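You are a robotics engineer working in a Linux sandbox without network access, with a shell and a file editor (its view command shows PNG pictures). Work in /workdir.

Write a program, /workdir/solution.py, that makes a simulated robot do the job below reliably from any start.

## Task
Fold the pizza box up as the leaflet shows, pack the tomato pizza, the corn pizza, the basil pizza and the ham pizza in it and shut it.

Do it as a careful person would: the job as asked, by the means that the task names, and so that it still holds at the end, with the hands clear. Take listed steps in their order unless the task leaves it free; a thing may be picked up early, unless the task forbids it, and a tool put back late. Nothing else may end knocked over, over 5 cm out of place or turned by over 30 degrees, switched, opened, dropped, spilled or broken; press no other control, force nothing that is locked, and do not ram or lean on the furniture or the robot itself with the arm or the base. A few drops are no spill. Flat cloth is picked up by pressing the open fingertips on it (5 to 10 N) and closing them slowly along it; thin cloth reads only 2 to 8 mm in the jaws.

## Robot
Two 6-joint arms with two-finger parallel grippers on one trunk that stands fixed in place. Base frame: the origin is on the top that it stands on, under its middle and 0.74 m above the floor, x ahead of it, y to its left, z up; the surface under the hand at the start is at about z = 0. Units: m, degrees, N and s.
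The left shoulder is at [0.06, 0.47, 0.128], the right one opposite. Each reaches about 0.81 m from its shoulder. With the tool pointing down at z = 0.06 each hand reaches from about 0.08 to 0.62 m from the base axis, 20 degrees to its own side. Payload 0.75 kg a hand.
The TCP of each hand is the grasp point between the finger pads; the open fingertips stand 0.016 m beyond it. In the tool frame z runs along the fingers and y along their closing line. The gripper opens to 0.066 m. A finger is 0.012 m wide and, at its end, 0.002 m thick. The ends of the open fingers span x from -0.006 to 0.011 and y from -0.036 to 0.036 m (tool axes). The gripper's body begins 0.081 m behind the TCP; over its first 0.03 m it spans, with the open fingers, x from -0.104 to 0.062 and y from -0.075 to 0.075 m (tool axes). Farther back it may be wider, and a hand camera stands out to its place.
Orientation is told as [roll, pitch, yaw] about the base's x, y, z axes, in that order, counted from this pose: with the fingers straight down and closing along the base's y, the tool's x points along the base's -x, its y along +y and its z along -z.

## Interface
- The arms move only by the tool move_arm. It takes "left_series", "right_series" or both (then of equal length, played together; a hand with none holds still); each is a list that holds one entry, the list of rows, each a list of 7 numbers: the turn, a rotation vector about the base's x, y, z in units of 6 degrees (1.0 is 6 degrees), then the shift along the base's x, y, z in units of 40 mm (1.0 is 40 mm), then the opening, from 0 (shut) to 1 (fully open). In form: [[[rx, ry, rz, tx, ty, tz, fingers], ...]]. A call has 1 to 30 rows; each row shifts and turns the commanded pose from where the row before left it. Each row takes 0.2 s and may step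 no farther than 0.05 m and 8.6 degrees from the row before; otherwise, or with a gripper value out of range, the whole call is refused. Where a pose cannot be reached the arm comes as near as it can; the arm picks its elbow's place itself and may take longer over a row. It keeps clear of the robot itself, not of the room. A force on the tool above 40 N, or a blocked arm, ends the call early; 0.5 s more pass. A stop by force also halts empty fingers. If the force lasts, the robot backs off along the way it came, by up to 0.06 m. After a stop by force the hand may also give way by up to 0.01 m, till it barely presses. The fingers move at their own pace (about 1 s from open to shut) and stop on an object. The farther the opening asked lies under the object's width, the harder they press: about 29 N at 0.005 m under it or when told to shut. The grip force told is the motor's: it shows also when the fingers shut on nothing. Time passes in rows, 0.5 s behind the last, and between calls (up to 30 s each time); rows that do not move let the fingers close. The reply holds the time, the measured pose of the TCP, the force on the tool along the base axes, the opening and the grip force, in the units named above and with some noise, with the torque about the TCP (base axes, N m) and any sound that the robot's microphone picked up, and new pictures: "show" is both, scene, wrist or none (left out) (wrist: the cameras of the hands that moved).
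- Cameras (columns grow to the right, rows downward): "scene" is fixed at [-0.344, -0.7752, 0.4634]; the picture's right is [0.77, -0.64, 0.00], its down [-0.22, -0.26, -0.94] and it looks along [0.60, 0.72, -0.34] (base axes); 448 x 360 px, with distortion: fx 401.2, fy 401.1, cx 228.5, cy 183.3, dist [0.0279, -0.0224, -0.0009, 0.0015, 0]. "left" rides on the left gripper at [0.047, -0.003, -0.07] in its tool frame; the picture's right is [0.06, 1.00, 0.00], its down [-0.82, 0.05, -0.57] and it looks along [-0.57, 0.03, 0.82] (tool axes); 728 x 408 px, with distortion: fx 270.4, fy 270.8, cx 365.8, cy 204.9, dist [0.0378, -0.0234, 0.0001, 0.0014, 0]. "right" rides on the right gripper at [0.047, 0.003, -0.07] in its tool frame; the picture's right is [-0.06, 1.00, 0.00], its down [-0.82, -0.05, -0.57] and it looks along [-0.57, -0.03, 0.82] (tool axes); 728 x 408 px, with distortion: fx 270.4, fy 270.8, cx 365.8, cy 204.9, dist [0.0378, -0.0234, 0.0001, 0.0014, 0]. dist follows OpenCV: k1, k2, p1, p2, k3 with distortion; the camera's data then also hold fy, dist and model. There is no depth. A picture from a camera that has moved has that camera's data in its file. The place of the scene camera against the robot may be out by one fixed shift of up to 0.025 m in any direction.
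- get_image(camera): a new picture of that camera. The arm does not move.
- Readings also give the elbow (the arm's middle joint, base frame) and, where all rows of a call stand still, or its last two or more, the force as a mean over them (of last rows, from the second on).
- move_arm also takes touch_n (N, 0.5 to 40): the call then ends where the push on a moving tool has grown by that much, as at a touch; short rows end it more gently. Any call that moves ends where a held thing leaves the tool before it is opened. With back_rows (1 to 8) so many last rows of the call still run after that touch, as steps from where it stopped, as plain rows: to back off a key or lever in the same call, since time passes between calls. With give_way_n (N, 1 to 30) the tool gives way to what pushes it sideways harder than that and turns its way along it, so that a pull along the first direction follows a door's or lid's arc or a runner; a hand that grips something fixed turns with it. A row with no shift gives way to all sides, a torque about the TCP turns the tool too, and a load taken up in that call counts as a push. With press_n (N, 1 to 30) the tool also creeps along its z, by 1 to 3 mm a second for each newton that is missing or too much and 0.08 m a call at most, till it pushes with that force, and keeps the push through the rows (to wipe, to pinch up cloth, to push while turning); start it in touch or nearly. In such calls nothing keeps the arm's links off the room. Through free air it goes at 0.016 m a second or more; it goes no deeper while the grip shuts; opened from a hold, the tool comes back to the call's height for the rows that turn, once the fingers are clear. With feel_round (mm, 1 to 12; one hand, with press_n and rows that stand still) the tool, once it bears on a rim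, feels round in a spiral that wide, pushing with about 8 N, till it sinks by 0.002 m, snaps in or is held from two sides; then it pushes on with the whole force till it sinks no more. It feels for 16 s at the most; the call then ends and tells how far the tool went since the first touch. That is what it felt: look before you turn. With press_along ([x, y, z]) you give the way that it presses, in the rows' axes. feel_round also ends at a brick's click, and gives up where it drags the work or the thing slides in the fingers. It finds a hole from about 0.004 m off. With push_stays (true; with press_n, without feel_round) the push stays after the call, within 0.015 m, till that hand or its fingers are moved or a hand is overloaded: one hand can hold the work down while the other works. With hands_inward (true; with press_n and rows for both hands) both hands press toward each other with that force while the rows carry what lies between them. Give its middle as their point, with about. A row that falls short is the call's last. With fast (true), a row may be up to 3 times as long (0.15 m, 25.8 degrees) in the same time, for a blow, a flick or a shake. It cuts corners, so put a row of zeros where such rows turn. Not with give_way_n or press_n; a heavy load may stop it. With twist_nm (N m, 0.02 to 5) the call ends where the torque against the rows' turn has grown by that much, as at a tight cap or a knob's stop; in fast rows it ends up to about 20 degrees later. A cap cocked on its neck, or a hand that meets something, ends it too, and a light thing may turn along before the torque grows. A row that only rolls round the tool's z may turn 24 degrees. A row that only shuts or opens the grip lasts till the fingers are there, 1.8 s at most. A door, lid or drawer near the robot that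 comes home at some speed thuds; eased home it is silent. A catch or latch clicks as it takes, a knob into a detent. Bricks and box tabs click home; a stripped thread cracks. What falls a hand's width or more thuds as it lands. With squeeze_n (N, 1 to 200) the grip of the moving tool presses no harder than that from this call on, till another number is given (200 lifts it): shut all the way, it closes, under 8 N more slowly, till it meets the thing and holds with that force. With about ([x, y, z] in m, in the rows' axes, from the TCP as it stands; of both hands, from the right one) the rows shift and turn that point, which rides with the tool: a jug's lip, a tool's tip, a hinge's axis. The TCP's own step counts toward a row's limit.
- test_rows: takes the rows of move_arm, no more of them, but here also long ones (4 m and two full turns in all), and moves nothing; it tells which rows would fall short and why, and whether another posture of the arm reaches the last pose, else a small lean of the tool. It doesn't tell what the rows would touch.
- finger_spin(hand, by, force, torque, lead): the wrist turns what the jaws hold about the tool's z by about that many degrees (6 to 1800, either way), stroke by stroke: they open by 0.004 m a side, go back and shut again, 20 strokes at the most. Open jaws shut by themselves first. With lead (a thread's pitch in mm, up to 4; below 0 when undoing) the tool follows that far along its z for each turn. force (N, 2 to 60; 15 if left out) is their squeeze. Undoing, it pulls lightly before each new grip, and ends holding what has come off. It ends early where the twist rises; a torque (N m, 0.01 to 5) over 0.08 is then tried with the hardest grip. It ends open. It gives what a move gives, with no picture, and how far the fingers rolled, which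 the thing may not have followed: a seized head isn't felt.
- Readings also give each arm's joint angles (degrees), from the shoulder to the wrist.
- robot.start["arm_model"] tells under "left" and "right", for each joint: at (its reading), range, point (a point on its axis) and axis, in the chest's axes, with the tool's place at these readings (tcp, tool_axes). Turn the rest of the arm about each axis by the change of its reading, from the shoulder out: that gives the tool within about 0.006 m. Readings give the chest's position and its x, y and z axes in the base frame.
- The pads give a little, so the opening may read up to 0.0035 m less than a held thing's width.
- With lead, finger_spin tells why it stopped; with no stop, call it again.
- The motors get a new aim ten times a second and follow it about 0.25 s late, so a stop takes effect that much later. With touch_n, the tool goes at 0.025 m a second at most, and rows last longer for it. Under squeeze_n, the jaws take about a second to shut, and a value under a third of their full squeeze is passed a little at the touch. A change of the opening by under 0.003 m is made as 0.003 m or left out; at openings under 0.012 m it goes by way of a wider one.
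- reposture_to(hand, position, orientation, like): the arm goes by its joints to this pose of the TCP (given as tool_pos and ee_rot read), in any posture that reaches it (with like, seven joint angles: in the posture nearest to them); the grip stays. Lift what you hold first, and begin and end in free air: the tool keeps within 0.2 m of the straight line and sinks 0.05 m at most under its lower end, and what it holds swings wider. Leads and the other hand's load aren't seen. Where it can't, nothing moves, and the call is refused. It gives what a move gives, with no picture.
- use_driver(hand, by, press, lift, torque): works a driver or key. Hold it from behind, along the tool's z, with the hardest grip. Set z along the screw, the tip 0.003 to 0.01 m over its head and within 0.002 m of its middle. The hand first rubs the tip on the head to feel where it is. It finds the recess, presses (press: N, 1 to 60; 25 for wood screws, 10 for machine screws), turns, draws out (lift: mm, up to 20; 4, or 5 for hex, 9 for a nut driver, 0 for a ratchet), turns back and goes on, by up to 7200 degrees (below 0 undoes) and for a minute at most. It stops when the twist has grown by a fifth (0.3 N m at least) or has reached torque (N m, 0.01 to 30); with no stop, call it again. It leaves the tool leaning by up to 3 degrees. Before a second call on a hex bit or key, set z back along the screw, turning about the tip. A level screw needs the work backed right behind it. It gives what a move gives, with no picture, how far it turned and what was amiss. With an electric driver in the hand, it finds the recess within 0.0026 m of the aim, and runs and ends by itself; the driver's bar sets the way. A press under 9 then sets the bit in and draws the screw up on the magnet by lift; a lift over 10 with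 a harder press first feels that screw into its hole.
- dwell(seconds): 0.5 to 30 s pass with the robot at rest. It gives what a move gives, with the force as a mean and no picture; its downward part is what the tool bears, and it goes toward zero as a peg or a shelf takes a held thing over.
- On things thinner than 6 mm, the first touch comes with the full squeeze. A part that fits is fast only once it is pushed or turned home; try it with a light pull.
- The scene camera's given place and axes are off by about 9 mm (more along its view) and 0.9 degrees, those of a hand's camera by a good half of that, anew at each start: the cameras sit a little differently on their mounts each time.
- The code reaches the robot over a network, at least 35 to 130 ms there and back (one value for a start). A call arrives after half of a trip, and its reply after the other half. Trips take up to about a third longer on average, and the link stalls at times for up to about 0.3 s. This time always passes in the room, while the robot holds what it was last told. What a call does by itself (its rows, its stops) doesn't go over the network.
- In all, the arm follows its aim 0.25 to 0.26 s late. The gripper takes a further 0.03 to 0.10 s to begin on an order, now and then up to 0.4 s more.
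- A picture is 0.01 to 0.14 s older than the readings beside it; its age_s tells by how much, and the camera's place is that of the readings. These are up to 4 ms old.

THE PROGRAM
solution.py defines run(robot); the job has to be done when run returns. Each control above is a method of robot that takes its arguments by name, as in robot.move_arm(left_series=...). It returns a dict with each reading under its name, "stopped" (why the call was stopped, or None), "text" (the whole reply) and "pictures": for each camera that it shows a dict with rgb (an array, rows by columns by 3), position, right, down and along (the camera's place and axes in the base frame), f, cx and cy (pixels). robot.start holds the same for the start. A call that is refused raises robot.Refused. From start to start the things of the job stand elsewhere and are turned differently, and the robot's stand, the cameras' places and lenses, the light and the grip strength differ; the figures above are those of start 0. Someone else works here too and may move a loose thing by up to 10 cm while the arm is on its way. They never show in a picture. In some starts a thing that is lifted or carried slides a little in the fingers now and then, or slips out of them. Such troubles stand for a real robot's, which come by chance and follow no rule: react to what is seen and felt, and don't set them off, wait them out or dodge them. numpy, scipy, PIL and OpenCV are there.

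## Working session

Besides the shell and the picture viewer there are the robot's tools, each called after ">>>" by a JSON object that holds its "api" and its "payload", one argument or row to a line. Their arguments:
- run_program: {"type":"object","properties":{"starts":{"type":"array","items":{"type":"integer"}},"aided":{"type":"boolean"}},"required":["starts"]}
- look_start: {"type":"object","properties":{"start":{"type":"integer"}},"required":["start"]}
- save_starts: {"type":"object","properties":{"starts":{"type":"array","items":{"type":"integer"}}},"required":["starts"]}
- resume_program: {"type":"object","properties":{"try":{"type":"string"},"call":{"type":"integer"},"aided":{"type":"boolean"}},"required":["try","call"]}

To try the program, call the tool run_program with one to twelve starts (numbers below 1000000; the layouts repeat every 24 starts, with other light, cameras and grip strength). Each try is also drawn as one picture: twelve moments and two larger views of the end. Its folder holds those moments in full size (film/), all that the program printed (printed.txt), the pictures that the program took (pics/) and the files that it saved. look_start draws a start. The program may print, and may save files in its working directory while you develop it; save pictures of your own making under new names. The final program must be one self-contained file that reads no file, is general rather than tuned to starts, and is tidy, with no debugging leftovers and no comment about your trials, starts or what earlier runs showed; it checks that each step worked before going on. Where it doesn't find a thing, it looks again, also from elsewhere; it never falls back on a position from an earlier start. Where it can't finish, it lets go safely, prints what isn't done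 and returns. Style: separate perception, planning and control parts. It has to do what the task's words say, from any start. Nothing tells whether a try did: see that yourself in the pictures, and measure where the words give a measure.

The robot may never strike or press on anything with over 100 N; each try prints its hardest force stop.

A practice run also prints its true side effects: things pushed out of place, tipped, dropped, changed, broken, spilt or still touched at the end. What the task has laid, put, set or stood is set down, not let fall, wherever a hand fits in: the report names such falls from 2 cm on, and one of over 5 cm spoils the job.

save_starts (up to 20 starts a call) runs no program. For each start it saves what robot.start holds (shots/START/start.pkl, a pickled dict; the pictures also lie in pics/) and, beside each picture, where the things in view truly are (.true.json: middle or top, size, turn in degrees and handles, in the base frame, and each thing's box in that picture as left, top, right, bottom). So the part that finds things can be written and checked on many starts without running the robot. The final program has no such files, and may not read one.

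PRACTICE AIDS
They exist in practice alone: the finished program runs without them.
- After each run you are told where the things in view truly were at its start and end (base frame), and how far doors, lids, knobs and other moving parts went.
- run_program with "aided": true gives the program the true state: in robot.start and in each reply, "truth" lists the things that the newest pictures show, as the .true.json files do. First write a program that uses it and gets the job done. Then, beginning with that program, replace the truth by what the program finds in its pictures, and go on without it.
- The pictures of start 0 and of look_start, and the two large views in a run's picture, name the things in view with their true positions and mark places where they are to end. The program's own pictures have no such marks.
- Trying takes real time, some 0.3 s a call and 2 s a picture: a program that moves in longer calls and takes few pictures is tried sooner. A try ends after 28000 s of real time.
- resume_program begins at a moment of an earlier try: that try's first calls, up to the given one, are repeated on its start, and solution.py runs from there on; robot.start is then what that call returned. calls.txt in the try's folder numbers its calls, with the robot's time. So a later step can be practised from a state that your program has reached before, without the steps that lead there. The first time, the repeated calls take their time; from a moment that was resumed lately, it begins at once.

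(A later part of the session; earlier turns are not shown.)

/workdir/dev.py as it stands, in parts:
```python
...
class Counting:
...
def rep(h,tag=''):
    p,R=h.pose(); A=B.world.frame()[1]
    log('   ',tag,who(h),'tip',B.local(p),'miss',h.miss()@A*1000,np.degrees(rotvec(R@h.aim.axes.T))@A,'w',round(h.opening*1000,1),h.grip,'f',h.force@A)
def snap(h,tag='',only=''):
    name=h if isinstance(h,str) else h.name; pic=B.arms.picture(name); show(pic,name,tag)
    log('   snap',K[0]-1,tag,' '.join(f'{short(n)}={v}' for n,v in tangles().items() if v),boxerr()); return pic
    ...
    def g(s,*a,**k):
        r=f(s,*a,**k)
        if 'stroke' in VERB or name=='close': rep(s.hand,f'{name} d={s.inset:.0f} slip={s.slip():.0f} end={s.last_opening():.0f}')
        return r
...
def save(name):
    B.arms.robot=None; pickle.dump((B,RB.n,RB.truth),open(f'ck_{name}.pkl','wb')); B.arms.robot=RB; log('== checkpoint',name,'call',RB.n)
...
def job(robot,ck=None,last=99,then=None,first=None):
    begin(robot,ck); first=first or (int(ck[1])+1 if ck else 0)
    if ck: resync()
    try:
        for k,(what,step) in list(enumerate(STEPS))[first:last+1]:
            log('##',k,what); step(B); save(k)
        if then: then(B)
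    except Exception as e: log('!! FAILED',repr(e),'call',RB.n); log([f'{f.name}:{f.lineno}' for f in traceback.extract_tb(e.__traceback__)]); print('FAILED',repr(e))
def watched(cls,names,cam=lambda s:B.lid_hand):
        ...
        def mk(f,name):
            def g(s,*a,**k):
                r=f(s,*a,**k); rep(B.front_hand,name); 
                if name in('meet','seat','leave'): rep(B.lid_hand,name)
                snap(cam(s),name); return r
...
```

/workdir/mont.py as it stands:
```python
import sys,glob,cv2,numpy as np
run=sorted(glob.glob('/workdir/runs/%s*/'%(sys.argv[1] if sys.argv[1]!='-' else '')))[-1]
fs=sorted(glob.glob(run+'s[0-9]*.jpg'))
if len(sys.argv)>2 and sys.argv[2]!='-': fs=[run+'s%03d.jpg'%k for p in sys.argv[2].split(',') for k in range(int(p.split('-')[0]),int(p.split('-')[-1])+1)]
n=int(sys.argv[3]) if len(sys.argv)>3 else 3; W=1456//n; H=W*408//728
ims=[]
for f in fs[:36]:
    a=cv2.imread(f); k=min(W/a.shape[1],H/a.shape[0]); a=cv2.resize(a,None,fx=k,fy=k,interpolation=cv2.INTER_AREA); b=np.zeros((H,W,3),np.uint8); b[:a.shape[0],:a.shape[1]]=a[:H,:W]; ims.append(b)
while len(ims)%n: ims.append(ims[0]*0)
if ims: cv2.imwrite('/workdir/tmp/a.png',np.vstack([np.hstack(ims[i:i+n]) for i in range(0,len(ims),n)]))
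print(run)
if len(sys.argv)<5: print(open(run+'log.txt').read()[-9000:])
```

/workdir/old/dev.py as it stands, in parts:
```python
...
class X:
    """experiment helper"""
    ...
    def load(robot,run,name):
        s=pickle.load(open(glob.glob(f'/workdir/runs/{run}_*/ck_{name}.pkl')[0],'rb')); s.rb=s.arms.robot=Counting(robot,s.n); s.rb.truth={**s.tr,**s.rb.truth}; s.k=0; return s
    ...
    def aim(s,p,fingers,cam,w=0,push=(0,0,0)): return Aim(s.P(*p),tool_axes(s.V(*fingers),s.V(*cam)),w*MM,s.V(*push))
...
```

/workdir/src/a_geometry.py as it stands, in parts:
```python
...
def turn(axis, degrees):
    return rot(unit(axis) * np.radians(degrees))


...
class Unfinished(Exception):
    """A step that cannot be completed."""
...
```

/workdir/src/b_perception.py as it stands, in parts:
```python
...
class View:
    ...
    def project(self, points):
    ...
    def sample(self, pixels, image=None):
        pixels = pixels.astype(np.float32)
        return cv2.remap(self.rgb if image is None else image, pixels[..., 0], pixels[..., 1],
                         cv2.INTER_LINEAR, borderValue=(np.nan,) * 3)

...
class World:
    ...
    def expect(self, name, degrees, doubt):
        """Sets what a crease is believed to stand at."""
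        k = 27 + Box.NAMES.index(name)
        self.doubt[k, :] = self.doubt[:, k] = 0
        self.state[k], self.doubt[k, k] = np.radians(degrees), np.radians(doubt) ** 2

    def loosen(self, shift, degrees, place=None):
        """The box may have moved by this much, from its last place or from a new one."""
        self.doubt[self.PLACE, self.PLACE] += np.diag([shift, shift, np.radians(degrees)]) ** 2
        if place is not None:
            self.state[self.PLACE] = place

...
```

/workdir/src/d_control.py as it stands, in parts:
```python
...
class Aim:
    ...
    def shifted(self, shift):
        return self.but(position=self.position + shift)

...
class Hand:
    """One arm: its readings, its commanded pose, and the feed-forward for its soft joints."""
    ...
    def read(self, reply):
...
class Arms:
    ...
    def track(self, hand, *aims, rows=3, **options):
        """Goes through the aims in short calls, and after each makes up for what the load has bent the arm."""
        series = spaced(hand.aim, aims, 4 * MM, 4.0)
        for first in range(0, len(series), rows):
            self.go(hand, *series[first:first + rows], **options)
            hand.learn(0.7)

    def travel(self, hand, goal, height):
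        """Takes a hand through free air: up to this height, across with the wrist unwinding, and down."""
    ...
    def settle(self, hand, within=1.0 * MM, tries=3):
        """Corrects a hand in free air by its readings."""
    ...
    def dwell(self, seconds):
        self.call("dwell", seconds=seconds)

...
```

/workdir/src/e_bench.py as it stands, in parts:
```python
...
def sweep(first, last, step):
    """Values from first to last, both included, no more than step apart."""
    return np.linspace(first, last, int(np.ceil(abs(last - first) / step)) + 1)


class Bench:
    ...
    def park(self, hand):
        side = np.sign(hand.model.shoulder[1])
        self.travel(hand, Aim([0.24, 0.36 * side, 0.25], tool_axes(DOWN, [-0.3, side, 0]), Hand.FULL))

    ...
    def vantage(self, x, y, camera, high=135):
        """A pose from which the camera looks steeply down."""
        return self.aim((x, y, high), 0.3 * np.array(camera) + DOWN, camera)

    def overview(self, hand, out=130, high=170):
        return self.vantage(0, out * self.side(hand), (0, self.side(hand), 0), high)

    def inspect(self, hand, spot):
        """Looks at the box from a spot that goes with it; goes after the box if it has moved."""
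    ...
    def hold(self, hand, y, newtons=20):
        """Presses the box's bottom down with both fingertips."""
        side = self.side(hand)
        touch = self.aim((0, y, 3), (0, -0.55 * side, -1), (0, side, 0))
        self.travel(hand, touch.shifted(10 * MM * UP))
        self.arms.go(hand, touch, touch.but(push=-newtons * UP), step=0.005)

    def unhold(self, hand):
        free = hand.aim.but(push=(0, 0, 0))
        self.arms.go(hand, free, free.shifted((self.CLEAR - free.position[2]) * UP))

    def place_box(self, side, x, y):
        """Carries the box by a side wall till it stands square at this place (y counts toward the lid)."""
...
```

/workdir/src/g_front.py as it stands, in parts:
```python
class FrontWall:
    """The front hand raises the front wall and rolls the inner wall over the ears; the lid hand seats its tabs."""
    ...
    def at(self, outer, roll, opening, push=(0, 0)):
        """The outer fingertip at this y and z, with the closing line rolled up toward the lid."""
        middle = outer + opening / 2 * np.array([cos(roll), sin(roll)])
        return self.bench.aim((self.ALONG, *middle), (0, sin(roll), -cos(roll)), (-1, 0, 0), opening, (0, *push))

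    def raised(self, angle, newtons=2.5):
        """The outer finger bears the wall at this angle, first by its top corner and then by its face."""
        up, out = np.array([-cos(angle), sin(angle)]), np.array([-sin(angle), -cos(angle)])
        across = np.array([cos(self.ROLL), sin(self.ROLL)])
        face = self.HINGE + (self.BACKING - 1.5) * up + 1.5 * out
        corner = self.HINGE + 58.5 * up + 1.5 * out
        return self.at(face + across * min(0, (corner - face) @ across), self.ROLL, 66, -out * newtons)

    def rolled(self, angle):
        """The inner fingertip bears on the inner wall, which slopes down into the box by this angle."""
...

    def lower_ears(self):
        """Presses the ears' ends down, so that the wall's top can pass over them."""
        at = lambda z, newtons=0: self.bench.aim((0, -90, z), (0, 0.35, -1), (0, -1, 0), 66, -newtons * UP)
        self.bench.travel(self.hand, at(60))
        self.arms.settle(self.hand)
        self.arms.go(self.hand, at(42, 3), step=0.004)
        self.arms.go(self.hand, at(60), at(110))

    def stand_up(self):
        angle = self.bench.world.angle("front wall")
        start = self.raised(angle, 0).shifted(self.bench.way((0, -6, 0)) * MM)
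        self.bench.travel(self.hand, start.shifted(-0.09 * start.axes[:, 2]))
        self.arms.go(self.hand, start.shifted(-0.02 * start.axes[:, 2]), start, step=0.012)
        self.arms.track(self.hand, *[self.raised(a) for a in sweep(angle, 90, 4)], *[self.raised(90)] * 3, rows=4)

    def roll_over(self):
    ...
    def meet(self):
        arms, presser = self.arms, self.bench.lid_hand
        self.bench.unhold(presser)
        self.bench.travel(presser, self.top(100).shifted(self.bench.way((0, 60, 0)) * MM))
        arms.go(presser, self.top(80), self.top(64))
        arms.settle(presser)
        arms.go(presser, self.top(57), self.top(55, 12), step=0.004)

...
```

View /workdir/tmp/a.png

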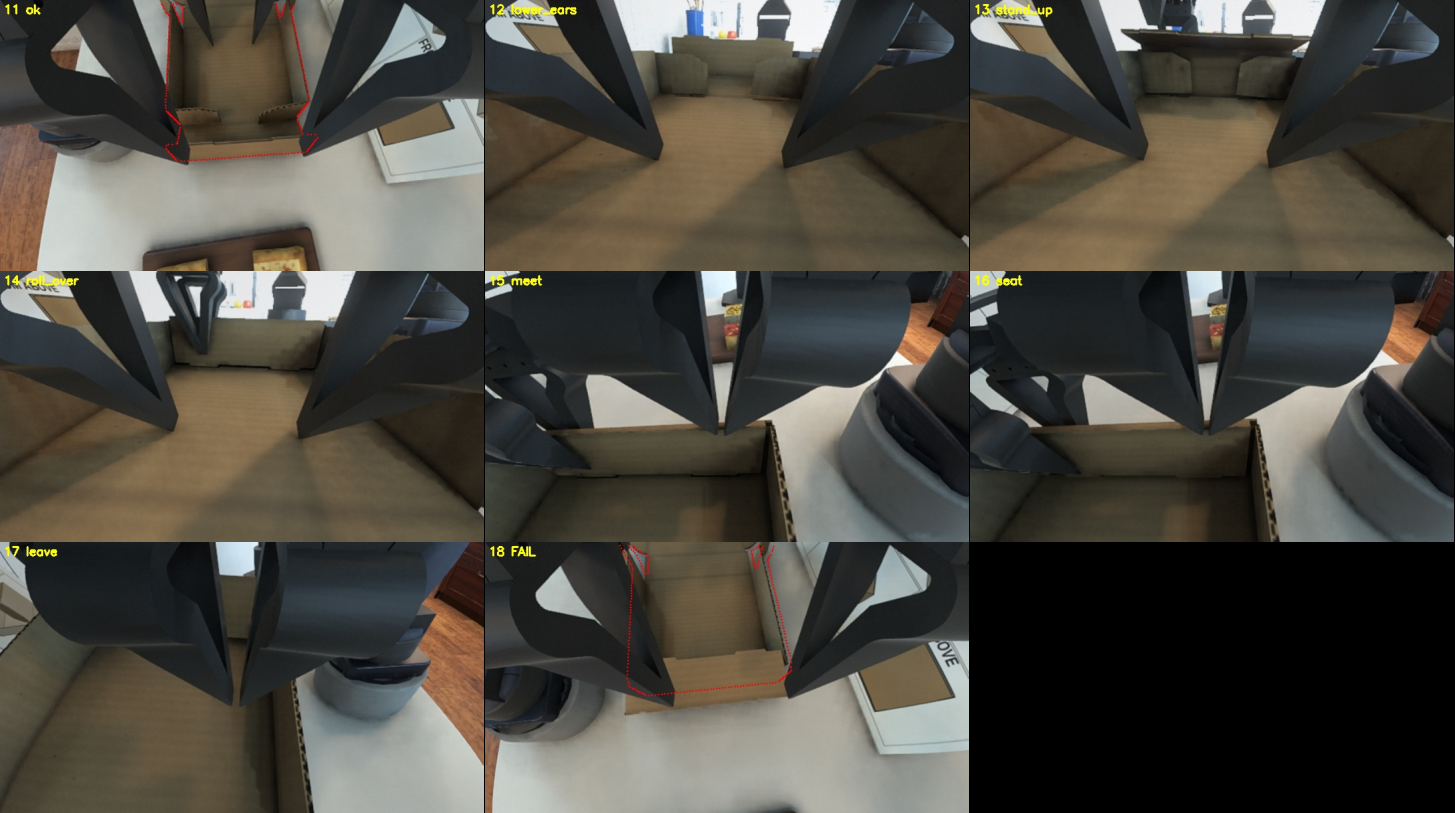

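```bash
cd /workdir; for r in 050 051 052; do echo "-- $r"; sed -e "s/'//g" runs/${r}_start0/log.txt | cut -c1-170 | head -44; done
```

```text
-- 050
press L tip [-60.5 -84.5  55.5] err [-2.5  1.   0.5] [0.1 0.1 0.2] w 2.3 0.1 force [ 1.9 -0.3 14.7]
   sync 0 press {near front ear: 90, inner wall: 120, front wall: 90, wall top: 59} box [6.  0.1 0.5] 0.0 tilt 0
== checkpoint press call 334
open F tip [ 47.7 -85.7  12.5] err [3.7 1.3 3.5] [ 1.  -0.2  0. ] w 16.0 0.2 force [ 0.  -1.5  0.1]
   sync 1 open {near front ear: 90, inner wall: 109, front wall: 90, wall top: 62} box [0.  0.  0.5] -1.0 tilt 0
2 F tip [ 48.3 -93.9   7.6] err [ 4.3 -3.9 -1.4] [-0.5 -0.2  0.1] w 16.3 0.9 force [1.7 4.8 0.8]
   sync 2 2 {near front ear: 90, front wall: 90, inner wall: 112, wall top: 68} box [ 2.1 -1.9  0.5] -1.0 tilt 0
4 F tip [ 47.6 -96.2   7.6] err [ 3.6 -6.2 -1.4] [-1.1 -0.1  0.2] w 16.3 1.2 force [1.1 6.1 0.6]
   sync 3 4 {near front ear: 90, front wall: 90, inner wall: 112, wall top: 68} box [ 3.2 -3.8  0.5] -2.0 tilt 0
6 F tip [ 47.  -97.9   7.8] err [ 3.  -7.9 -1.2] [-1.8 -0.2  0.5] w 16.7 1.6 force [ 0.3  8.6 -1. ]
   sync 4 6 {near front ear: 90, front wall: 90, inner wall: 111, wall top: 69} box [ 4.4 -4.6  0.5] -4.0 tilt 0
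8 F tip [  47.5 -101.9    7.8] err [  3.5 -11.9  -1.2] [-2.5 -0.2  0.2] w 16.7 2.3 force [-0.4  7.1  0.1]
   sync 5 8 {near front ear: 90, front wall: 90, inner wall: 110, wall top: 70} box [ 7.3 -8.   0.5] -5.0 tilt 0
10 F tip [  47.  -103.3    7.3] err [  3.  -13.3  -1.7] [-3.3 -0.2  0.9] w 16.7 2.9 force [-0.7  8.4  0.4]
   sync 6 10 {near front ear: 90, front wall: 90, inner wall: 108, wall top: 72} box [ 8.2 -8.3  0.5] -6.0 tilt 0
12 F tip [  46.1 -110.3    5.9] err [  2.1 -20.3  -3.1] [-4.5 -0.2  0.2] w 16.0 0.5 force [-1.4  3.4  3.1]
   sync 7 12 {front wall: 90, inner wall: 114, wall top: 66} box [  2.4 -18.3   0.5] -3.0 tilt 0
20 L tip [-68.  -71.6  26. ] err [-10.   13.9 -26. ] [4.  3.  0.8] w 3.0 0.0 force [-1.3  2.4  1.4]
   sync 8 press {front wall: 90, inner wall: 114, wall top: 65} box [-0.9 -0.4  0.5] 0.0 tilt 0
28 L tip [-66.7 -69.9  23.9] err [ -8.7  15.6 -28.1] [4.1 3.5 1. ] w 2.3 0.1 force [ 4.2 -3.5  6.4]
   sync 9 press {front wall: 90, inner wall: 115, wall top: 64} box [0.  0.  0.5] 0.0 tilt 0
-- 051
press L tip [-66.3 -84.5  55.1] err [-8.3  1.   1.1] [0.1 1.  0.2] w 2.7 0.1 force [-0.9 -1.  24.3]
   sync 0 press {inner wall: 119, front wall: 90, wall top: 60} box [0.  0.  0.5] 0.0 tilt 0
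open F tip [ 47.9 -87.6  18.9] err [3.9 0.5 6.9] [ 0.9 -0.3  0.1] w 12.5 0.9 force [-0.7  0.1 -1.1]
   sync 1 open {inner wall: 108, front wall: 90, wall top: 69} box [0.  0.  0.5] 0.0 tilt 0
 L tip [-66.1 -83.7  54.2] err [-8.1  1.8  0.2] [0.3 1.  0.1] w 2.7 0.1 force [-1.4 -0.8 23. ]
shut F tip [ 48.  -87.4  19. ] err [4.  0.7 7. ] [ 0.9 -0.3  0.1] w 10.6 3.1 force [-0.5 -1.8 -0.3]
   sync 2 shut {inner wall: 108, front wall: 90, wall top: 69} box [ 0.  -1.   0.5] -1.0 tilt 0
 L tip [-64.7 -83.9  54.2] err [-8.2  1.6  0.2] [0.3 1.  0.1] w 2.7 0.1 force [-1.  -1.2 24.3]
open F tip [ 49.5 -85.6  19.1] err [4.  0.7 7.1] [ 0.9 -0.3  0.1] w 13.7 0.0 force [ 0.3 -0.1  0.3]
   sync 3 open {inner wall: 108, front wall: 90, wall top: 69} box [0.  0.  0.5] 0.0 tilt 0
 L tip [-64.6 -83.8  54.2] err [-8.1  1.7  0.2] [0.3 1.  0.1] w 2.7 0.0 force [-1.4 -1.3 24.2]
shut F tip [ 49.5 -85.6  19.1] err [4.  0.7 7.1] [ 0.9 -0.3  0. ] w 10.6 4.0 force [-0.1 -0.5  0.4]
   sync 4 shut {inner wall: 108, front wall: 90, wall top: 69} box [0.  0.  0.5] 0.0 tilt 0
 L tip [-64.6 -83.8  54.2] err [-8.1  1.7  0.2] [0.3 1.  0.1] w 2.7 0.1 force [-1.6 -1.  24.1]
open F tip [ 49.4 -85.5  19.1] err [3.9 0.8 7.1] [ 0.9 -0.3  0. ] w 13.7 0.1 force [-0.   0.9 -0.7]
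   sync 5 open {inner wall: 108, front wall: 90, wall top: 69} box [0.  0.  0.5] 0.0 tilt 0
 L tip [-64.6 -83.8  54.2] err [-8.1  1.7  0.2] [0.3 1.  0.1] w 2.7 0.0 force [-1.2 -1.  24. ]
shut F tip [ 49.5 -85.5  19.1] err [4.1 0.8 7.1] [ 0.9 -0.3  0. ] w 10.6 4.2 force [ 0.  -0.6 -0.3]
   sync 6 shut {inner wall: 108, front wall: 90, wall top: 69} box [0.  0.  0.5] 0.0 tilt 0
 L tip [-64.6 -83.8  54.2] err [-8.1  1.7  0.2] [0.3 1.  0.1] w 2.7 0.0 force [-1.2 -0.  23. ]
   sync 7 open {inner wall: 108, front wall: 90, wall top: 69} box [-0.   1.   0.5] 0.0 tilt 0
24 L tip [-64.6 -85.4  54. ] err [-6.6  0.1  2. ] [0.  1.2 0.9] w 2.3 0.0 force [ 0.8 -2.3 30.6]
   sync 8 press {inner wall: 107, front wall: 90, wall top: 70} box [ 0.  -1.   0.5] 0.0 tilt 0
30 L tip [-64.7 -84.2  54. ] err [-6.7  1.3  2. ] [0.  1.5 0.7] w 2.3 0.1 force [ 1.2 -0.8 34.4]
   sync 9 press {inner wall: 107, front wall: 90, wall top: 70} box [-0.   1.   0.5] 0.0 tilt 0
   sync 10 off {inner wall: 109, front wall: 89, wall top: 53} box [ 1.1 -4.   0.5] 0.0 tilt 0
   sync 11 off {inner wall: 109, front wall: 89, wall top: 52} box [0.  0.  0.5] 0.0 tilt 0
-- 052
open F tip [ 48.5 -85.3  11.9] err [1.5 1.7 2.9] [ 0.8 -0.1  0. ] w 16.0 0.6 force [-1.4 -1.6  0.9]
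   sync 0 open {inner wall: 109, front wall: 90, wall top: 62} box [0.  0.  0.5] -1.0 tilt 0
push F tip [ 49.8 -93.6   6.4] err [ 2.8 -3.6 -2.6] [-0.7 -0.   0.3] w 16.3 1.1 force [ 0.7  5.8 -0.2]
   sync 1 push {front wall: 90, inner wall: 112, wall top: 68} box [ 2.1 -1.9  0.5] -1.0 tilt 0
  [call 340] heard: click, click
18 L tip [-65.4 -84.3  53.3] err [-5.4  1.2  0.3] [0.3 1.  0.3] w 2.7 0.1 force [-0.5 -1.3 24. ]
 F tip [ 49.4 -92.6   5.8] err [ 2.9 -5.4 -3.2] [-0.8 -0.  -0. ] w 16.0 0.3 force [ 1.6  4.4 -1.4]
   sync 2 press {front wall: 90, inner wall: 100, wall top: 81} box [ 1.1 -0.9  0.5] -1.0 tilt 0
24 L tip [-65.  -84.3  53.2] err [-5.   1.2  0.2] [0.2 1.2 1.1] w 2.3 0.0 force [-0.5 -2.4 26.9]
 F tip [ 50.  -90.9   6. ] err [ 3.1 -5.4 -3. ] [-0.8 -0.  -0. ] w 16.0 0.2 force [ 2.   3.3 -1.6]
   sync 3 press {front wall: 90, inner wall: 99, wall top: 81} box [ 0.1 -1.   0.5] 0.0 tilt 0
28 L tip [-65.1 -83.2  53.1] err [-5.1  2.3  0.1] [0.2 1.3 0.7] w 2.3 0.2 force [ 0.2 -1.9 26.5]
 F tip [ 49.9 -90.    6.1] err [ 3.1 -5.5 -2.9] [-0.8 -0.  -0. ] w 16.3 0.8 force [ 0.9  3.6 -1.6]
   sync 4 press {front wall: 90, inner wall: 98, wall top: 82} box [0.  0.  0.5] 0.0 tilt 0
-82 F tip [ 49.1 -90.5   6.9] err [ 2.1 -0.5 -2.1] [ 0. -0. -0.] w 16.3 0.5 force [ 0.8  4.8 -1.3]
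   sync 5 back {front wall: 90, inner wall: 97, wall top: 84} box [1.  0.1 0.5] 0.0 tilt 0
-80 F tip [ 48.9 -89.8   9. ] err [ 1.9 -1.8  0. ] [ 0.1  0.1 -0. ] w 16.0 0.1 force [-0.8 -3.7  0.1]
   sync 6 back {front wall: 90, inner wall: 95, wall top: 85} box [0.  0.  0.5] 0.0 tilt 0
-78 F tip [ 49.6 -87.7  10.7] err [ 2.6 -1.7  1.7] [ 0.2 -0.  -0.1] w 16.0 0.1 force [-1.3 -3.2  0.3]
   sync 7 back {front wall: 90, inner wall: 93, wall top: 87} box [0.  0.  0.5] 0.0 tilt 0
-74 F tip [ 50.5 -84.   10.7] err [ 3.5 -2.   1.7] [ 0.1  0.1 -0.6] w 16.3 0.2 force [-0.5 -4.7  0.6]
   sync 8 back {inner wall: 91, front wall: 90, wall top: 89} box [0.  0.  0.5] 0.0 tilt 0
   sync 9 wait {inner wall: 87, front wall: 90, wall top: 94} box [-1.1  0.9  0.5] 0.0 tilt 0
 L tip [-65.1 -83.7  52. ] err [-5.2  2.8 -1. ] [0.3 1.4 0.7] w 2.3 0.1 force [ 0.7 -1.  24.7]
   sync 10 off {inner wall: 87, front wall: 89, wall top: 92} box [0.  0.  0.5] 0.0 tilt 0
   sync 11 off {inner wall: 87, front wall: 89, wall top: 92} box [-0.1  1.   0.5] 0.0 tilt 0
```

```bash
cd /workdir; cat > solution.py <<'E'
import sys; sys.path.insert(0,'/workdir')
import dev
from dev import *
def go(B):
    wall=FrontWall(B); F,L,A=B.front_hand,B.lid_hand,B.arms
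    B.place_box("far", 0.195, 0.085)
    B.inspect(L, lambda: B.overview(L, 100, 130)); B.hold(L, 50)
    B.inspect(F, lambda: B.vantage(0, -170, (0, -1, 0), 150))
    wall.lower_ears(); wall.stand_up(); wall.roll_over(); wall.meet(); save('meet'); seat(B)
def seat(B):
    wall=FrontWall(B); F,L,A=B.front_hand,B.lid_hand,B.arms
    def s(t): rep(F,t); rep(L,t); snap(L,t); return A.clicks>=2
    pinch=lambda z,n=0,w=0: wall.at(np.array([-87.5-w/2,z]),0,w,(0,-n))
    s('meet'); A.go(L,*[wall.top(53,24)]*2); s('24')
    A.go(F,pinch(10,8),pinch(7,10),pinch(7,10),step=.003)
    if s('slide'): return
    for sq in (8,5,3):
        A.go(F,pinch(7,sq),pinch(7,sq),squeeze_n=sq)
        if s(f'sq{sq}'): return
    for k in range(3):
        A.go(F,*[pinch(9,0,14)]*2,squeeze_n=200)
        if s('open'): return
        A.go(F,*[pinch(9)]*3,squeeze_n=20)
        if s('shut'): return
def run(robot):
    job(robot,("085",3),last=3,then=go)
E
```

```text
(no output)
```

>>> {"api": "resume_program", "payload": {
  "try": "085_start0",
  "call": 368,
  "aided": true
}}

```text
start 0: the program ran to its end; ended at 928 s after 73 calls; force stops 0; side effects: pizza box roll is still touched; picture: runs/086_start0/film.png
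truly, at the start (base frame, m): pizza box middle [0.188, 0.071, 0.002], turned 29.0 degrees; tomato pizza middle [0.112, -0.203, 0.021], turned -85.0 degrees; pizza box inside top [0.187, 0.072, 0.003], turned 29.0 degrees; corn pizza middle [0.115, -0.297, 0.021], turned -2.0 degrees; basil pizza middle [0.219, -0.292, 0.021], turned 94.0 degrees; ham pizza middle [0.215, -0.198, 0.021], turned 179.0 degrees; pizza box right lid wing middle [0.164, 0.322, 0.002], turned to 0.0 degrees (shut 90.0, open 0.0); wooden serving board middle [0.165, -0.247, 0.006], turned -88.0 degrees; pizza box right back ear middle [0.229, 0.227, 0.002], turned to 0.0 degrees (shut 90.0, open 0.0); leaflet middle [0.462, 0.102, 0.133], turned -88.0 degrees
truly, at the end (base frame, m): pizza box middle [0.19, 0.084, 0.002], turned -1.0 degrees; tomato pizza middle [0.112, -0.203, 0.021], turned -85.0 degrees; pizza box inside top [0.19, 0.086, 0.003], turned -1.0 degrees; corn pizza middle [0.115, -0.297, 0.021], turned -2.0 degrees; basil pizza middle [0.219, -0.292, 0.021], turned 94.0 degrees; ham pizza middle [0.215, -0.198, 0.021], turned 179.0 degrees; pizza box left front ear middle [0.131, -0.003, 0.027], turned to 89.6 degrees (shut 90.0, open 0.0); pizza box inner wall middle [0.189, -0.001, 0.028], turned to 97.0 degrees (shut 90.0, open 0.0); pizza box front wall middle [0.189, -0.007, 0.027], turned to 89.9 degrees (shut 90.0, open 0.0); pizza box wall top middle [0.189, -0.004, 0.052], turned to 82.8 degrees (shut 90.0, open 0.0); pizza box right side middle [0.276, 0.083, 0.027], turned to 91.5 degrees (shut 90.0, open 0.0); pizza box left side middle [0.104, 0.086, 0.027], turned to 89.3 degrees (shut 90.0, open 0.0); pizza box right back ear middle [0.294, 0.194,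 0.027], turned to -34.0 degrees (shut 90.0, open 0.0); pizza box left back ear middle [0.09, 0.197, 0.027], turned to -34.0 degrees (shut 90.0, open 0.0); pizza box back wall middle [0.192, 0.201, 0.002], turned to -0.3 degrees (shut 90.0, open 0.0); leaflet middle [0.462, 0.102, 0.133], turned -88.0 degrees
truly, parts that move: pizza box right lid wing turns from 90 (shut) to 0 (open) degrees: 0 at the start, 0 to 0.3 on the way, 0.3 at the end; pizza box right back ear turns from 90 (shut) to 0 (open) degrees: 0 at the start, -34.2 to 0 on the way, -34 at the end; pizza box right front ear turns from 90 (shut) to 0 (open) degrees: 88.7 at the start, 79.5 to 97 on the way, 89.6 at the end; pizza box left front ear turns from 90 (shut) to 0 (open) degrees: 89.1 at the start, 88.5 to 90.3 on the way, 89.6 at the end; pizza box front wall turns from 90 (shut) to 0 (open) degrees: 0.1 at the start, -0.3 to 90.6 on the way, 89.9 at the end; pizza box wall top turns from 90 (shut) to 0 (open) degrees: 0.6 at the start, -0.6 to 82.8 on the way, 82.8 at the end; pizza box right side turns from 90 (shut) to 0 (open) degrees: 88.8 at the start, 86.4 to 92 on the way, 91.5 at the end; pizza box inner wall turns from 90 (shut) to 0 (open) degrees: -0 at the start, -0 to 136.3 on the way, 97 at the end
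```

```bash
cd /workdir; python3 mont.py - - 5 | sed -e 's/ nbe=-3[0-9]//; s/ fbe=-3[0-9]//' | cut -c1-150
```

```text
/workdir/runs/086_start0/
resync {'far front ear': (90, 82), 'front wall': (23, 19)} [-3.8  0.2] unseen ['lid', 'lid flap', 'near wing', 'far wing']
 look 0 c375 L  [184 165] -1 err [-4  0  0] -1 nw=87 nfe=89 fw=88/86 ffe=82 
 look 1 c381 L  [193  84] 0 err [-3  0  0] -1 nw=87 nfe=89 fw=90 ffe=82 
 look 2 c383 L  [193  84] 0 err [-3  0  0] -1 nw=87 nfe=89 fw=90 ffe=82 
 look 3 c389 F  [194  84] 0 err [-4 -1 -1] -1 FW=19 iw=78 nw=87 nfe=89 fw=90 ffe=82 
== checkpoint meet call 424
    meet F tip [ 48.1 -86.   15.2] miss [0.1 2.  3.2] [ 0.6 -0.1 -0.1] w 8.7 9.3 f [ 0.2 -0.   1.5]
    meet L tip [-59.6 -86.5  56.5] miss [ 0.4 -1.   1.5] [-0.5 -0.  -0. ] w 2.7 0.1 f [ 1.4 -0.3 11.6]
   snap 4 meet ffe=90 nfe=90 iw=120 FW=90 wt=60 fw=92 nw=89 err [-4  1  0] -0
    24 F tip [ 48.  -86.2  15. ] miss [-0.   1.8  3. ] [ 0.6 -0.1 -0.1] w 8.7 9.3 f [ 0.7 -0.4  2. ]
    24 L tip [-59.7 -86.6  56.3] miss [ 0.3 -1.1  3.3] [-0.6 -0.   0.1] w 2.3 0.0 f [ 0.1 -0.3 25.3]
   snap 5 24 ffe=90 nfe=90 iw=119 FW=90 wt=61 fw=92 nw=89 BW=-1 err [-4  1  0] -0 TILT 1
    slide F tip [ 48.3 -85.9  10.1] miss [0.3 1.6 3.1] [ 0.6 -0.3  0. ] w 8.7 10.6 f [-0.6 -1.5 13.5]
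    slide L tip [-59.9 -86.3  55.4] miss [ 0.1 -0.8  2.4] [-0.5 -0.   0.1] w 2.3 0.1 f [ 0.8 -0.3 23.4]
   snap 6 slide ffe=90 nfe=90 FW=90 iw=110 wt=70 fw=92 nw=89 err [-4  1  0] -0
    sq8 F tip [ 48.3 -85.9  10. ] miss [0.3 1.6 3. ] [ 0.6 -0.2  0. ] w 8.7 10.2 f [-0.1 -1.6  9.3]
    sq8 L tip [-59.9 -86.3  55.3] miss [ 0.1 -0.8  2.3] [-0.4 -0.   0.1] w 2.3 0.0 f [ 1.1  0.1 24.6]
   snap 7 sq8 ffe=90 nfe=90 FW=90 iw=110 wt=70 fw=92 nw=89 err [-4  1  0] -0
    sq5 F tip [ 48.3 -85.9   9.9] miss [0.3 1.6 2.9] [ 0.5 -0.2  0. ] w 8.7 6.4 f [ 0.6 -1.7  6.7]
    sq5 L tip [-59.9 -86.3  55.3] miss [ 0.1 -0.8  2.3] [-0.4 -0.   0.1] w 2.3 0.1 f [ 1.1 -0.  25.5]
   snap 8 sq5 ffe=90 nfe=90 FW=90 iw=109 wt=71 fw=92 nw=89 err [-4  1  0] -0
    sq3 F tip [ 48.2 -85.9   9.7] miss [0.2 1.6 2.7] [ 0.5 -0.2  0. ] w 9.1 3.5 f [-0.6 -1.   3. ]
    sq3 L tip [-59.9 -86.3  55.2] miss [ 0.1 -0.8  2.2] [-0.4 -0.   0.1] w 2.3 0.1 f [-0.6 -0.2 25.6]
   snap 9 sq3 ffe=90 nfe=90 FW=90 iw=109 wt=71 fw=92 nw=89 err [-4  1  0] -0
    open F tip [ 48.3 -87.2   8.1] miss [ 0.3  0.3 -0.9] [ 0.1 -0.1  0.1] w 14.1 0.0 f [-1.2 -0.5 -1.1]
    open L tip [-59.9 -86.4  55.2] miss [ 0.1 -0.9  2.2] [-0.5 -0.   0.1] w 2.3 0.1 f [ 0.4 -0.4 23.7]
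   snap 10 open ffe=90 nfe=90 FW=90 iw=108 wt=71 fw=92 nw=89 err [-4  1  0] -0
    shut F tip [ 48.2 -87.3   8.4] miss [ 0.2  0.2 -0.6] [ 0.1 -0.1 -0. ] w 8.4 21.0 f [-0.9  0.5  0.3]
    shut L tip [-60.  -86.3  55.1] miss [-0.  -0.8  2.1] [-0.4 -0.   0.2] w 2.7 0.1 f [ 0.3 -0.6 24.3]
   snap 11 shut ffe=90 nfe=90 FW=90 iw=107 wt=73 fw=92 nw=89 err [-4  0  0] -1
  [call 440] heard: click, click
    open F tip [ 48.  -86.2   8.5] miss [ 0.   1.3 -0.5] [ 0.4 -0.1 -0.1] w 14.4 0.1 f [-0.3  0.7 -1. ]
    open L tip [-59.8 -85.8  54. ] miss [ 0.2 -0.3  1. ] [-0.3 -0.   0.2] w 2.3 0.0 f [ 0.9  1.5 22.6]
   snap 12 open ffe=90 nfe=90 iw=97 FW=90 wt=83 fw=92 nw=89 err [-4  0  0] -1
```

```bash
cd /workdir; python3 - <<'E'
p='src/g_front.py'; s=open(p).read()
a=s.index('    def lower_ears(self):')
s=s[:a]+'''    def pinch(self, z, opening=0, newtons=0):
        return self.at(np.array([-87.5 - opening / 2, z]), 0, opening, (0, -newtons))

    def top(self, z, newtons=0):
        """The lid hand's shut fingers on the wall's top."""
        return self.bench.aim((-60, -85.5, z), (0.15, -0.2, -1), (0, 1, 0), 3, -newtons * UP)

    def stand_up(self):
        angle = self.bench.world.angle("front wall")
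        start = self.raised(angle, 0).shifted(self.bench.way((0, -6, 0)) * MM)
        self.bench.travel(self.hand, start.shifted(-0.09 * start.axes[:, 2]))
        self.arms.go(self.hand, start.shifted(-0.02 * start.axes[:, 2]), start, step=0.012)
        self.arms.track(self.hand, *[self.raised(a) for a in sweep(angle, 90, 4)], *[self.raised(90)] * 3, rows=4)

    def roll_over(self):
        arms, hand = self.arms, self.hand
        arms.track(hand, *[self.rolled(angle) for angle in sweep(-6, 60, 3)], squeeze_n=15)
        hand.bias *= 0.5
        arms.go(hand, self.pinch(24, 0, 6), squeeze_n=13)
        arms.go(hand, self.pinch(12, 0, 10), step=0.004)
        arms.go(hand, self.pinch(12), self.pinch(12), squeeze_n=20)
        arms.go(hand, self.pinch(12), squeeze_n=12)

    def seat_tabs(self):
        """A pinch at the wall's foot brings the tabs over their slots; as it opens, the push on top sends them home."""
        arms, hand, presser = self.arms, self.hand, self.bench.lid_hand
        self.bench.unhold(presser)
        self.bench.travel(presser, self.top(100).shifted(self.bench.way((0, 60, 0)) * MM))
        arms.go(presser, self.top(80), self.top(64))
        arms.settle(presser)
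        arms.go(presser, self.top(57), self.top(55, 12), self.top(53, 24), step=0.004)
        arms.go(hand, self.pinch(10, 0, 8), self.pinch(7, 0, 10), step=0.003)
        clicks = arms.clicks
        for attempt in range(6):
            arms.go(hand, *[self.pinch(8, 0, 4)] * 3, squeeze_n=200 if attempt else 22)
            arms.go(hand, *[self.pinch(8, 14)] * 3)
            if arms.clicks >= clicks + 2:
                break
            arms.go(presser, self.top(53, 25 + attempt))
        arms.go(hand, self.pinch(9, 20), squeeze_n=200)
        arms.dwell(6)

    def leave(self):
        """The front hand goes back the way it came, which frees it whether the wall holds or not."""
        arms, hand, presser = self.arms, self.hand, self.bench.lid_hand
        arms.go(presser, self.top(56), self.top(80), self.top(110).shifted(self.bench.way((0, 100, 0)) * MM))
        back = [self.rolled(angle) for angle in sweep(60, 0, 10)] + [self.raised(angle) for angle in (90, 70, 45)]
        back = [aim.but(push=(0, 0, 0), opening=min(Hand.FULL, aim.opening + 6 * MM)) for aim in back]
        arms.go(hand, *back, back[-1].shifted(-0.09 * back[-1].axes[:, 2]), step=0.012)


def roll_front_wall(bench):
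    wall, world, hand, holder = FrontWall(bench), bench.world, bench.front_hand, bench.lid_hand
    for _ in range(3):
        bench.place_box("far", 0.195, 0.085)
        bench.hold(holder, 50)
        bench.inspect(hand, lambda: bench.vantage(0, -170, (0, -1, 0), 150))
        wall.stand_up()
        wall.roll_over()
        wall.seat_tabs()
        wall.leave()
        world.loosen(5 * MM, 2)
        for name, angle, doubt in (("front wall", 88, 20), ("wall top", 85, 2), ("inner wall", 95, 2),
                                   ("near wall", 89, 2), ("far wall", 89, 2)):
            world.expect(name, angle, doubt)
        bench.inspect(hand, lambda: bench.vantage(0, -170, (0, -1, 0), 150))
        bench.park(hand)
        if world.angle("front wall") > 80:
            world.expect("front wall", 90, 0.5)
            return
        world.expect("wall top", 38, 5)
        world.expect("inner wall", 78, 5)
    raise Unfinished("the front wall's tabs do not hold")
'''
open(p,'w').write(s)
p='dev.py'; s=open(p).read()
s=s.replace("if name in('meet','seat','leave')","if name in('seat_tabs','leave')")
open(p,'w').write(s)
E
python3 mock.py
cat > solution.py <<'E'
import sys; sys.path.insert(0,'/workdir')
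import dev
from dev import *
watched(FrontWall,['roll_over','seat_tabs','leave'])
def run(robot):
    job(robot,("085",3))
E
```

```text
(no output)
```

>>> {"api": "resume_program", "payload": {
  "try": "085_start0",
  "call": 368,
  "aided": true
}}

```text
start 0: the program ran to its end; ended at 1486 s after 282 calls; force stops 0; side effects: none; picture: runs/087_start0/film.png
truly, at the start (base frame, m): pizza box middle [0.188, 0.071, 0.002], turned 29.0 degrees; tomato pizza middle [0.112, -0.203, 0.021], turned -85.0 degrees; pizza box inside top [0.187, 0.072, 0.003], turned 29.0 degrees; corn pizza middle [0.115, -0.297, 0.021], turned -2.0 degrees; basil pizza middle [0.219, -0.292, 0.021], turned 94.0 degrees; ham pizza middle [0.215, -0.198, 0.021], turned 179.0 degrees; pizza box right lid wing middle [0.164, 0.322, 0.002], turned to 0.0 degrees (shut 90.0, open 0.0); wooden serving board middle [0.165, -0.247, 0.006], turned -88.0 degrees; pizza box right back ear middle [0.229, 0.227, 0.002], turned to 0.0 degrees (shut 90.0, open 0.0); leaflet middle [0.462, 0.102, 0.133], turned -88.0 degrees
truly, at the end (base frame, m): pizza box middle [0.184, 0.013, 0.002], turned -1.0 degrees; tomato pizza middle [0.112, -0.203, 0.021], turned -85.0 degrees; pizza box inside top [0.184, 0.015, 0.003], turned -1.0 degrees; corn pizza middle [0.115, -0.297, 0.021], turned -2.0 degrees; basil pizza middle [0.219, -0.292, 0.021], turned 94.0 degrees; ham pizza middle [0.215, -0.198, 0.021], turned 179.0 degrees; pizza box left lid wing middle [0.105, 0.246, 0.021], turned to 93.7 degrees (shut 90.0, open 0.0); pizza box lid flap middle [0.187, 0.329, 0.022], turned to 88.4 degrees (shut 90.0, open 0.0); pizza box lid middle [0.186, 0.242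, 0.002], turned to 0.0 degrees (shut 90.0, open 0.0); pizza box right lid wing middle [0.268, 0.244, 0.021], turned to 91.3 degrees (shut 90.0, open 0.0); pizza box left back ear middle [0.126, 0.103, 0.027], turned to 89.3 degrees (shut 90.0, open 0.0); pizza box back wall middle [0.185, 0.13, 0.002], turned to -0.0 degrees (shut 90.0, open 0.0); pizza box right back ear middle [0.244, 0.102, 0.027], turned to 88.0 degrees (shut 90.0, open 0.0); wooden serving board middle [0.165, -0.247, 0.006], turned -88.0 degrees; pizza box left side middle [0.097, 0.014, 0.027], turned to 89.3 degrees (shut 90.0, open 0.0); pizza box right side middle [0.271, 0.013, 0.027], turned to 89.3 degrees (shut 90.0, open 0.0)
truly, parts that move: pizza box right lid wing turns from 90 (shut) to 0 (open) degrees: 0 at the start, 0 to 159.4 on the way, 91.3 at the end; pizza box right back ear turns from 90 (shut) to 0 (open) degrees: 0 at the start, -34.1 to 150.1 on the way, 88 at the end; pizza box inner wall turns from 90 (shut) to 0 (open) degrees: 77.6 at the start, 77.4 to 132 on the way, 86.9 at the end; pizza box right front ear turns from 90 (shut) to 0 (open) degrees: 82.4 at the start, 82.4 to 113.5 on the way, 89.6 at the end; pizza box wall top turns from 90 (shut) to 0 (open) degrees: 1.5 at the start, 1.4 to 94.1 on the way, 92.3 at the end; pizza box left front ear turns from 90 (shut) to 0 (open) degrees: 88.5 at the start, 88.5 to 90.2 on the way, 89.6 at the end; pizza box front wall turns from 90 (shut) to 0 (open) degrees: 18.6 at the start, 18.6 to 90.5 on the way, 89.4 at the end; pizza box right side turns from 90 (shut) to 0 (open) degrees: 86.4 at the start, 86.4 to 91.9 on the way, 89.3 at the end
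```

```bash
cd /workdir; python3 mont.py - - 6 | sed -e 's/ nfe=[89][0-9]//; s/ ffe=[89][0-9]//' | cut -c1-170
```

```text
/workdir/runs/087_start0/
resync {'far front ear': (90, 82), 'front wall': (23, 19)} [-3.8  0.2] unseen ['lid', 'lid flap', 'near wing', 'far wing']
## 4 roll the front wall over
 look 0 c375 L  [184 165] -1 err [-4  0  0] -1 nw=87 nbe=-33 fw=88/86 fbe=-35 
 look 1 c381 L  [192  85] 0 err [-3  0  0] -1 nw=87 nbe=-33 fw=90 fbe=-35 
 look 2 c387 F  [193  85] 0 err [-4 -1 -1] -1 FW=19 iw=78 nw=87 nbe=-33 fw=90 fbe=-35 
    roll_over F tip [ 47.7 -86.4  18.5] miss [-0.3  1.1  6.5] [0.4 0.  0. ] w 12.2 10.6 f [-1.3 -6.   6.9]
   snap 3 roll_over iw=123 FW=90 wt=48 fw=88 nw=88 nbe=-34 fbe=-34 err [-3 -1 -1] -1
  [call 421] heard: click, click
    seat_tabs F tip [ 49.  -86.8   9.3] miss [1.  0.7 0.3] [ 0.1  0.  -0.1] w 19.8 0.1 f [ 0.6 -0.5 -0.4]
    seat_tabs L tip [-62.1 -83.1  52.5] miss [-2.1  2.4 -0.5] [ 0.3  0.3 -0.3] w 2.3 0.0 f [ 0.4 -0.2 25.5]
   snap 4 seat_tabs FW=90 iw=86 wt=94 fw=90 nw=90 nbe=-34 fbe=-34 err [-1  2  0] -1
    leave F tip [  50.5 -142.1  113.5] miss [ 2.5 -0.2 -1.2] [ 0.   0.1 -0.3] w 66.1 0.0 f [2.3 0.6 0.3]
    leave L tip [-59.   17.1 109.7] miss [ 1.   2.6 -0.3] [-0.1 -0.   0.1] w 3.0 0.0 f [-0.1 -1.7 -0.3]
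   snap 5 leave nw=90 wt=93 FW=89 iw=86 nbe=-34 fw=90 fbe=-34 err [-1  2  0] -1
 look 6 c449 F  [196  87] 0 err [-4 -1  0] -1 FW=88 wt=85/93 iw=95/86 nw=90 nbe=-33 fw=89/90 fbe=-35 
== checkpoint 4 call 450
## 5 fold the back ears
 look 7 c452 L  [197  87] 0 err [-5 -1  0] -1 wt=85/93 iw=95/86 nw=90 nbe=-33 fw=90 fbe=-35 
 look 8 c458 L  [193  26] 0 err [-6 -1  0] -1 wt=85/93 iw=95/86 nw=90 nbe=-34 fw=90 fbe=-35 
 look 9 c460 F  [192  26] 0 err [-5 -1  0] -1 FW=89 wt=85/93 iw=95/86 nw=90 nbe=-33 fw=89/90 fbe=-35 
 look 10 c464 L  [192  26] 0 err [-5 -1  0] -1 FW=89 wt=85/93 iw=95/86 nw=90 fw=90/90 fbe=-34 
 look 11 c472 L  [193  27] 0 err [-6 -1  0] -1 FW=89 wt=85/92 iw=95/87 nw=90 nbe=-36/-34 fw=89/90 fbe=90 
 look 12 c480 L  [193  27] 0 err [-6 -1  0] -1 FW=89 wt=85/92 iw=95/87 nw=89 nbe=90 fw=89/90 fbe=90 
== checkpoint 5 call 483
## 6 crease the lid's flap and wings
 look 13 c485 L  [193  26] 0 err [-6  0  0] -1 nbe=90 fw=89 fbe=90 
    touch dz 0.2
 look 14 c500 L  [193  22] 0 err [-5  1  0] -1 lf=24/21 nbe=90 fw=89 fbe=90/88 
    touch dz 0.1
    close d=23 slip=3 end=9 L tip [ 29.3 298.9   6.1] miss [-0.7  0.4 -2.6] [-0.3  0.9  0. ] w 9.9 0.2 f [-1.   0.7 22.9]
 look 15 c518 L  [194  22] 0 err [-6  1  0] -1 lf=89 nbe=90 fw=89 fbe=90/88 
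 look 16 c520 L  [194  21] 0 err [-6  2  0] -1 lf=89 nbe=90 fw=89 fbe=90/88 
    touch dz -0.1
 look 17 c535 L  [195  21] 2 err [-7  2  0] -1 lf=89 nbe=90 fw=89 fbe=90/88 fwg=20 
    touch dz -0.0
    close d=22 slip=4 end=7 L tip [ 78.5 232.7  15.2] miss [5.3 2.7 0.7] [-0.3  0.4  0.9] w 36.9 11.0 f [ 8.1 -0.6 18.3]
 look 18 c551 L  [187  19] 4 err [-7  1  0] -0 lf=89 nbe=90 fw=89 fbe=90/88 fwg=27/34 
    touch dz 0.0
    close d=24 slip=1 end=9 L tip [ 63.2 230.2   6.1] miss [ 0.3  0.2 -0.9] [-0.2  0.6  0. ] w 9.1 4.8 f [ 4.2 -1.9 20.9]
 look 19 c565 L  [185  19] 5 err [-7  2  0] -1 lf=89 nbe=90 fw=89 fbe=90/88 fwg=87 
    touch dz -0.0
    close d=34 slip=-3 end=13 L tip [ 50.4 230.6   6.9] miss [-5.8  0.6 -3. ] [-0.3  1.   0.2] w 12.5 0.2 f [-4.8  1.8 19.4]
 look 20 c578 L  [185  19] 5 err [-8  2  0] -1 lf=89 nbe=90 fw=89 fbe=90/88 fwg=92 
 look 21 c580 L  [185  19] 5 err [-7  2  0] -1 lf=89 nw=89 nbe=90 fw=89 fbe=90/88 fwg=91 
    touch dz 0.1
 look 22 c590 L  [188  18] 3 err [-7  2  0] -0 lf=89 nw=89 nbe=90 fw=89 fbe=90/88 fwg=91 
    touch dz 0.1
 look 23 c605 L  [188  14] 2 err [-7  2  0] -1 lf=89 nw=89 nbe=90 nwg=12/18 fw=89 fbe=90/88 fwg=91 
    touch dz 0.1
    close d=15 slip=8 end=3 L tip [-88.8 232.9  15.6] miss [-8.6  2.9  1.2] [ 1.1  0.7 -0.9] w 36.9 10.6 f [-7.2 -0.9 27.4]
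 look 24 c621 L  [189  13] 0 err [-6  2  0] -0 lf=89 nw=89 nbe=90 nwg=29/33 fw=89 fbe=90/88 fwg=91 
    touch dz 0.0
    close d=25 slip=2 end=9 L tip [-62.9 230.4   6.5] miss [-1.   0.4 -0.5] [-0.1 -0.1 -0.3] w 9.1 8.9 f [-2.3  0.3 22.3]
 look 25 c636 L  [191  12] 0 err [-7  2  0] -1 lf=89 nw=89 nbe=90 nwg=87 fw=89 fbe=90/88 fwg=91 
    touch dz 0.0
    close d=34 slip=-2 end=13 L tip [-50.9 231.9   7.8] miss [ 5.   1.9 -1.8] [ 0.3 -0.7  0.7] w 12.9 0.0 f [ 1.  -0.4 19.9]
 look 26 c650 L  [191  11] 0 err [-7  2  0] -1 lf=89 nw=89 nbe=90 nwg=94 fw=89 fbe=90/88 fwg=91 
== checkpoint 6 call 650
```

```bash
cd /workdir; cat tmp/l.py tmp/l2.py | head -40; ls pics | head; ls runs | head -8
```

```text
import pickle,cv2,numpy as np,sys
sys.path.insert(0,'.')
from vis0 import *; from lib0 import *
o=pickle.load(open('runs/006_start4/out.pkl','rb'))
t=[]
for i,ax in ((6,1),(9,1),(8,0)):
    r=o[i]; c=cam_of(r['pictures']['left']); st=r['state']
    p=np.array(st['right_tool_pos']); R=rpy(*st['right_ee_rot'])
    res=0.0004; a,z=np.meshgrid(np.arange(-.11,.11,res),np.arange(-.2,.04,res))
    P=p+a[...,None]*R[:,ax]+z[...,None]*R[:,2]
    uv=proj(c,P).astype(np.float32); im=cv2.remap(c['rgb'],uv[...,0],uv[...,1],cv2.INTER_CUBIC)
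    im=(255*(im/255.)**0.6).astype(np.uint8)
    for k in range(0,600,50): cv2.line(im,(0,k),(549,k),(255,0,0),1)
    for k in range(25,550,50): cv2.line(im,(k,0),(k,599),(255,0,0),1)
    t.append(im)
cv2.imwrite('tmp/a.png',np.hstack(t)[...,::-1])
import cv2,numpy as np
a=cv2.imread('tmp/a.png')
def c(x,y,w=130,h=110): return cv2.resize(a[y:y+h,x:x+w],None,fx=3.6,fy=3.6,interpolation=cv2.INTER_CUBIC)
t=[c(980,1245),c(252,1235),c(385,1235),c(1120,820),c(978,1358),c(252,1350),c(990,935),c(610,655),c(128,1462)]
cv2.imwrite('tmp/b.png',np.vstack([np.hstack(t[i:i+3]) for i in (0,3,6)]))
002_start1
004_start0
005_start0
005_start15
006_start14
006_start3
006_start4
006_start9
```

```bash
cd /workdir; cat > tmp/pz.py <<'E'
import sys; sys.path.insert(0,'/workdir')
from dev import *
o=pickle.load(open('runs/083_start0/board.pkl','rb'))
rows=[]
for v,T in o:
    ims=[]
    for n in ('tomato pizza','corn pizza','basil pizza','ham pizza'):
        t=T[n]; 
        if not rows and not ims: print(t, v.position)
        c=np.array(t['centre']); R=turn(UP,t['yaw']); g=np.arange(-45,45,.25)*MM; X,Y=np.meshgrid(g,g[::-1])
        P=np.array([c[0],c[1],.029])+X[...,None]*R[:,0]+Y[...,None]*R[:,1]
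        im=np.nan_to_num(v.sample(v.project(P))).clip(0,255).astype(np.uint8)[...,::-1].copy()
        cv2.rectangle(im,(68,68),(292,292),(255,255,0),1); ims.append(im)
    rows.append(np.hstack(ims))
cv2.imwrite('tmp/a.png',np.vstack(rows))
E
python3 tmp/pz.py
```

```text
{'name': 'tomato pizza', 'centre': [0.112, -0.203, 0.021], 'size': [0.056, 0.056, 0.017], 'yaw': -85.0, 'tilt': 0, 'foot_top_z': [0.012, 0.029]} [ 0.1 -0.3  0.3]
```

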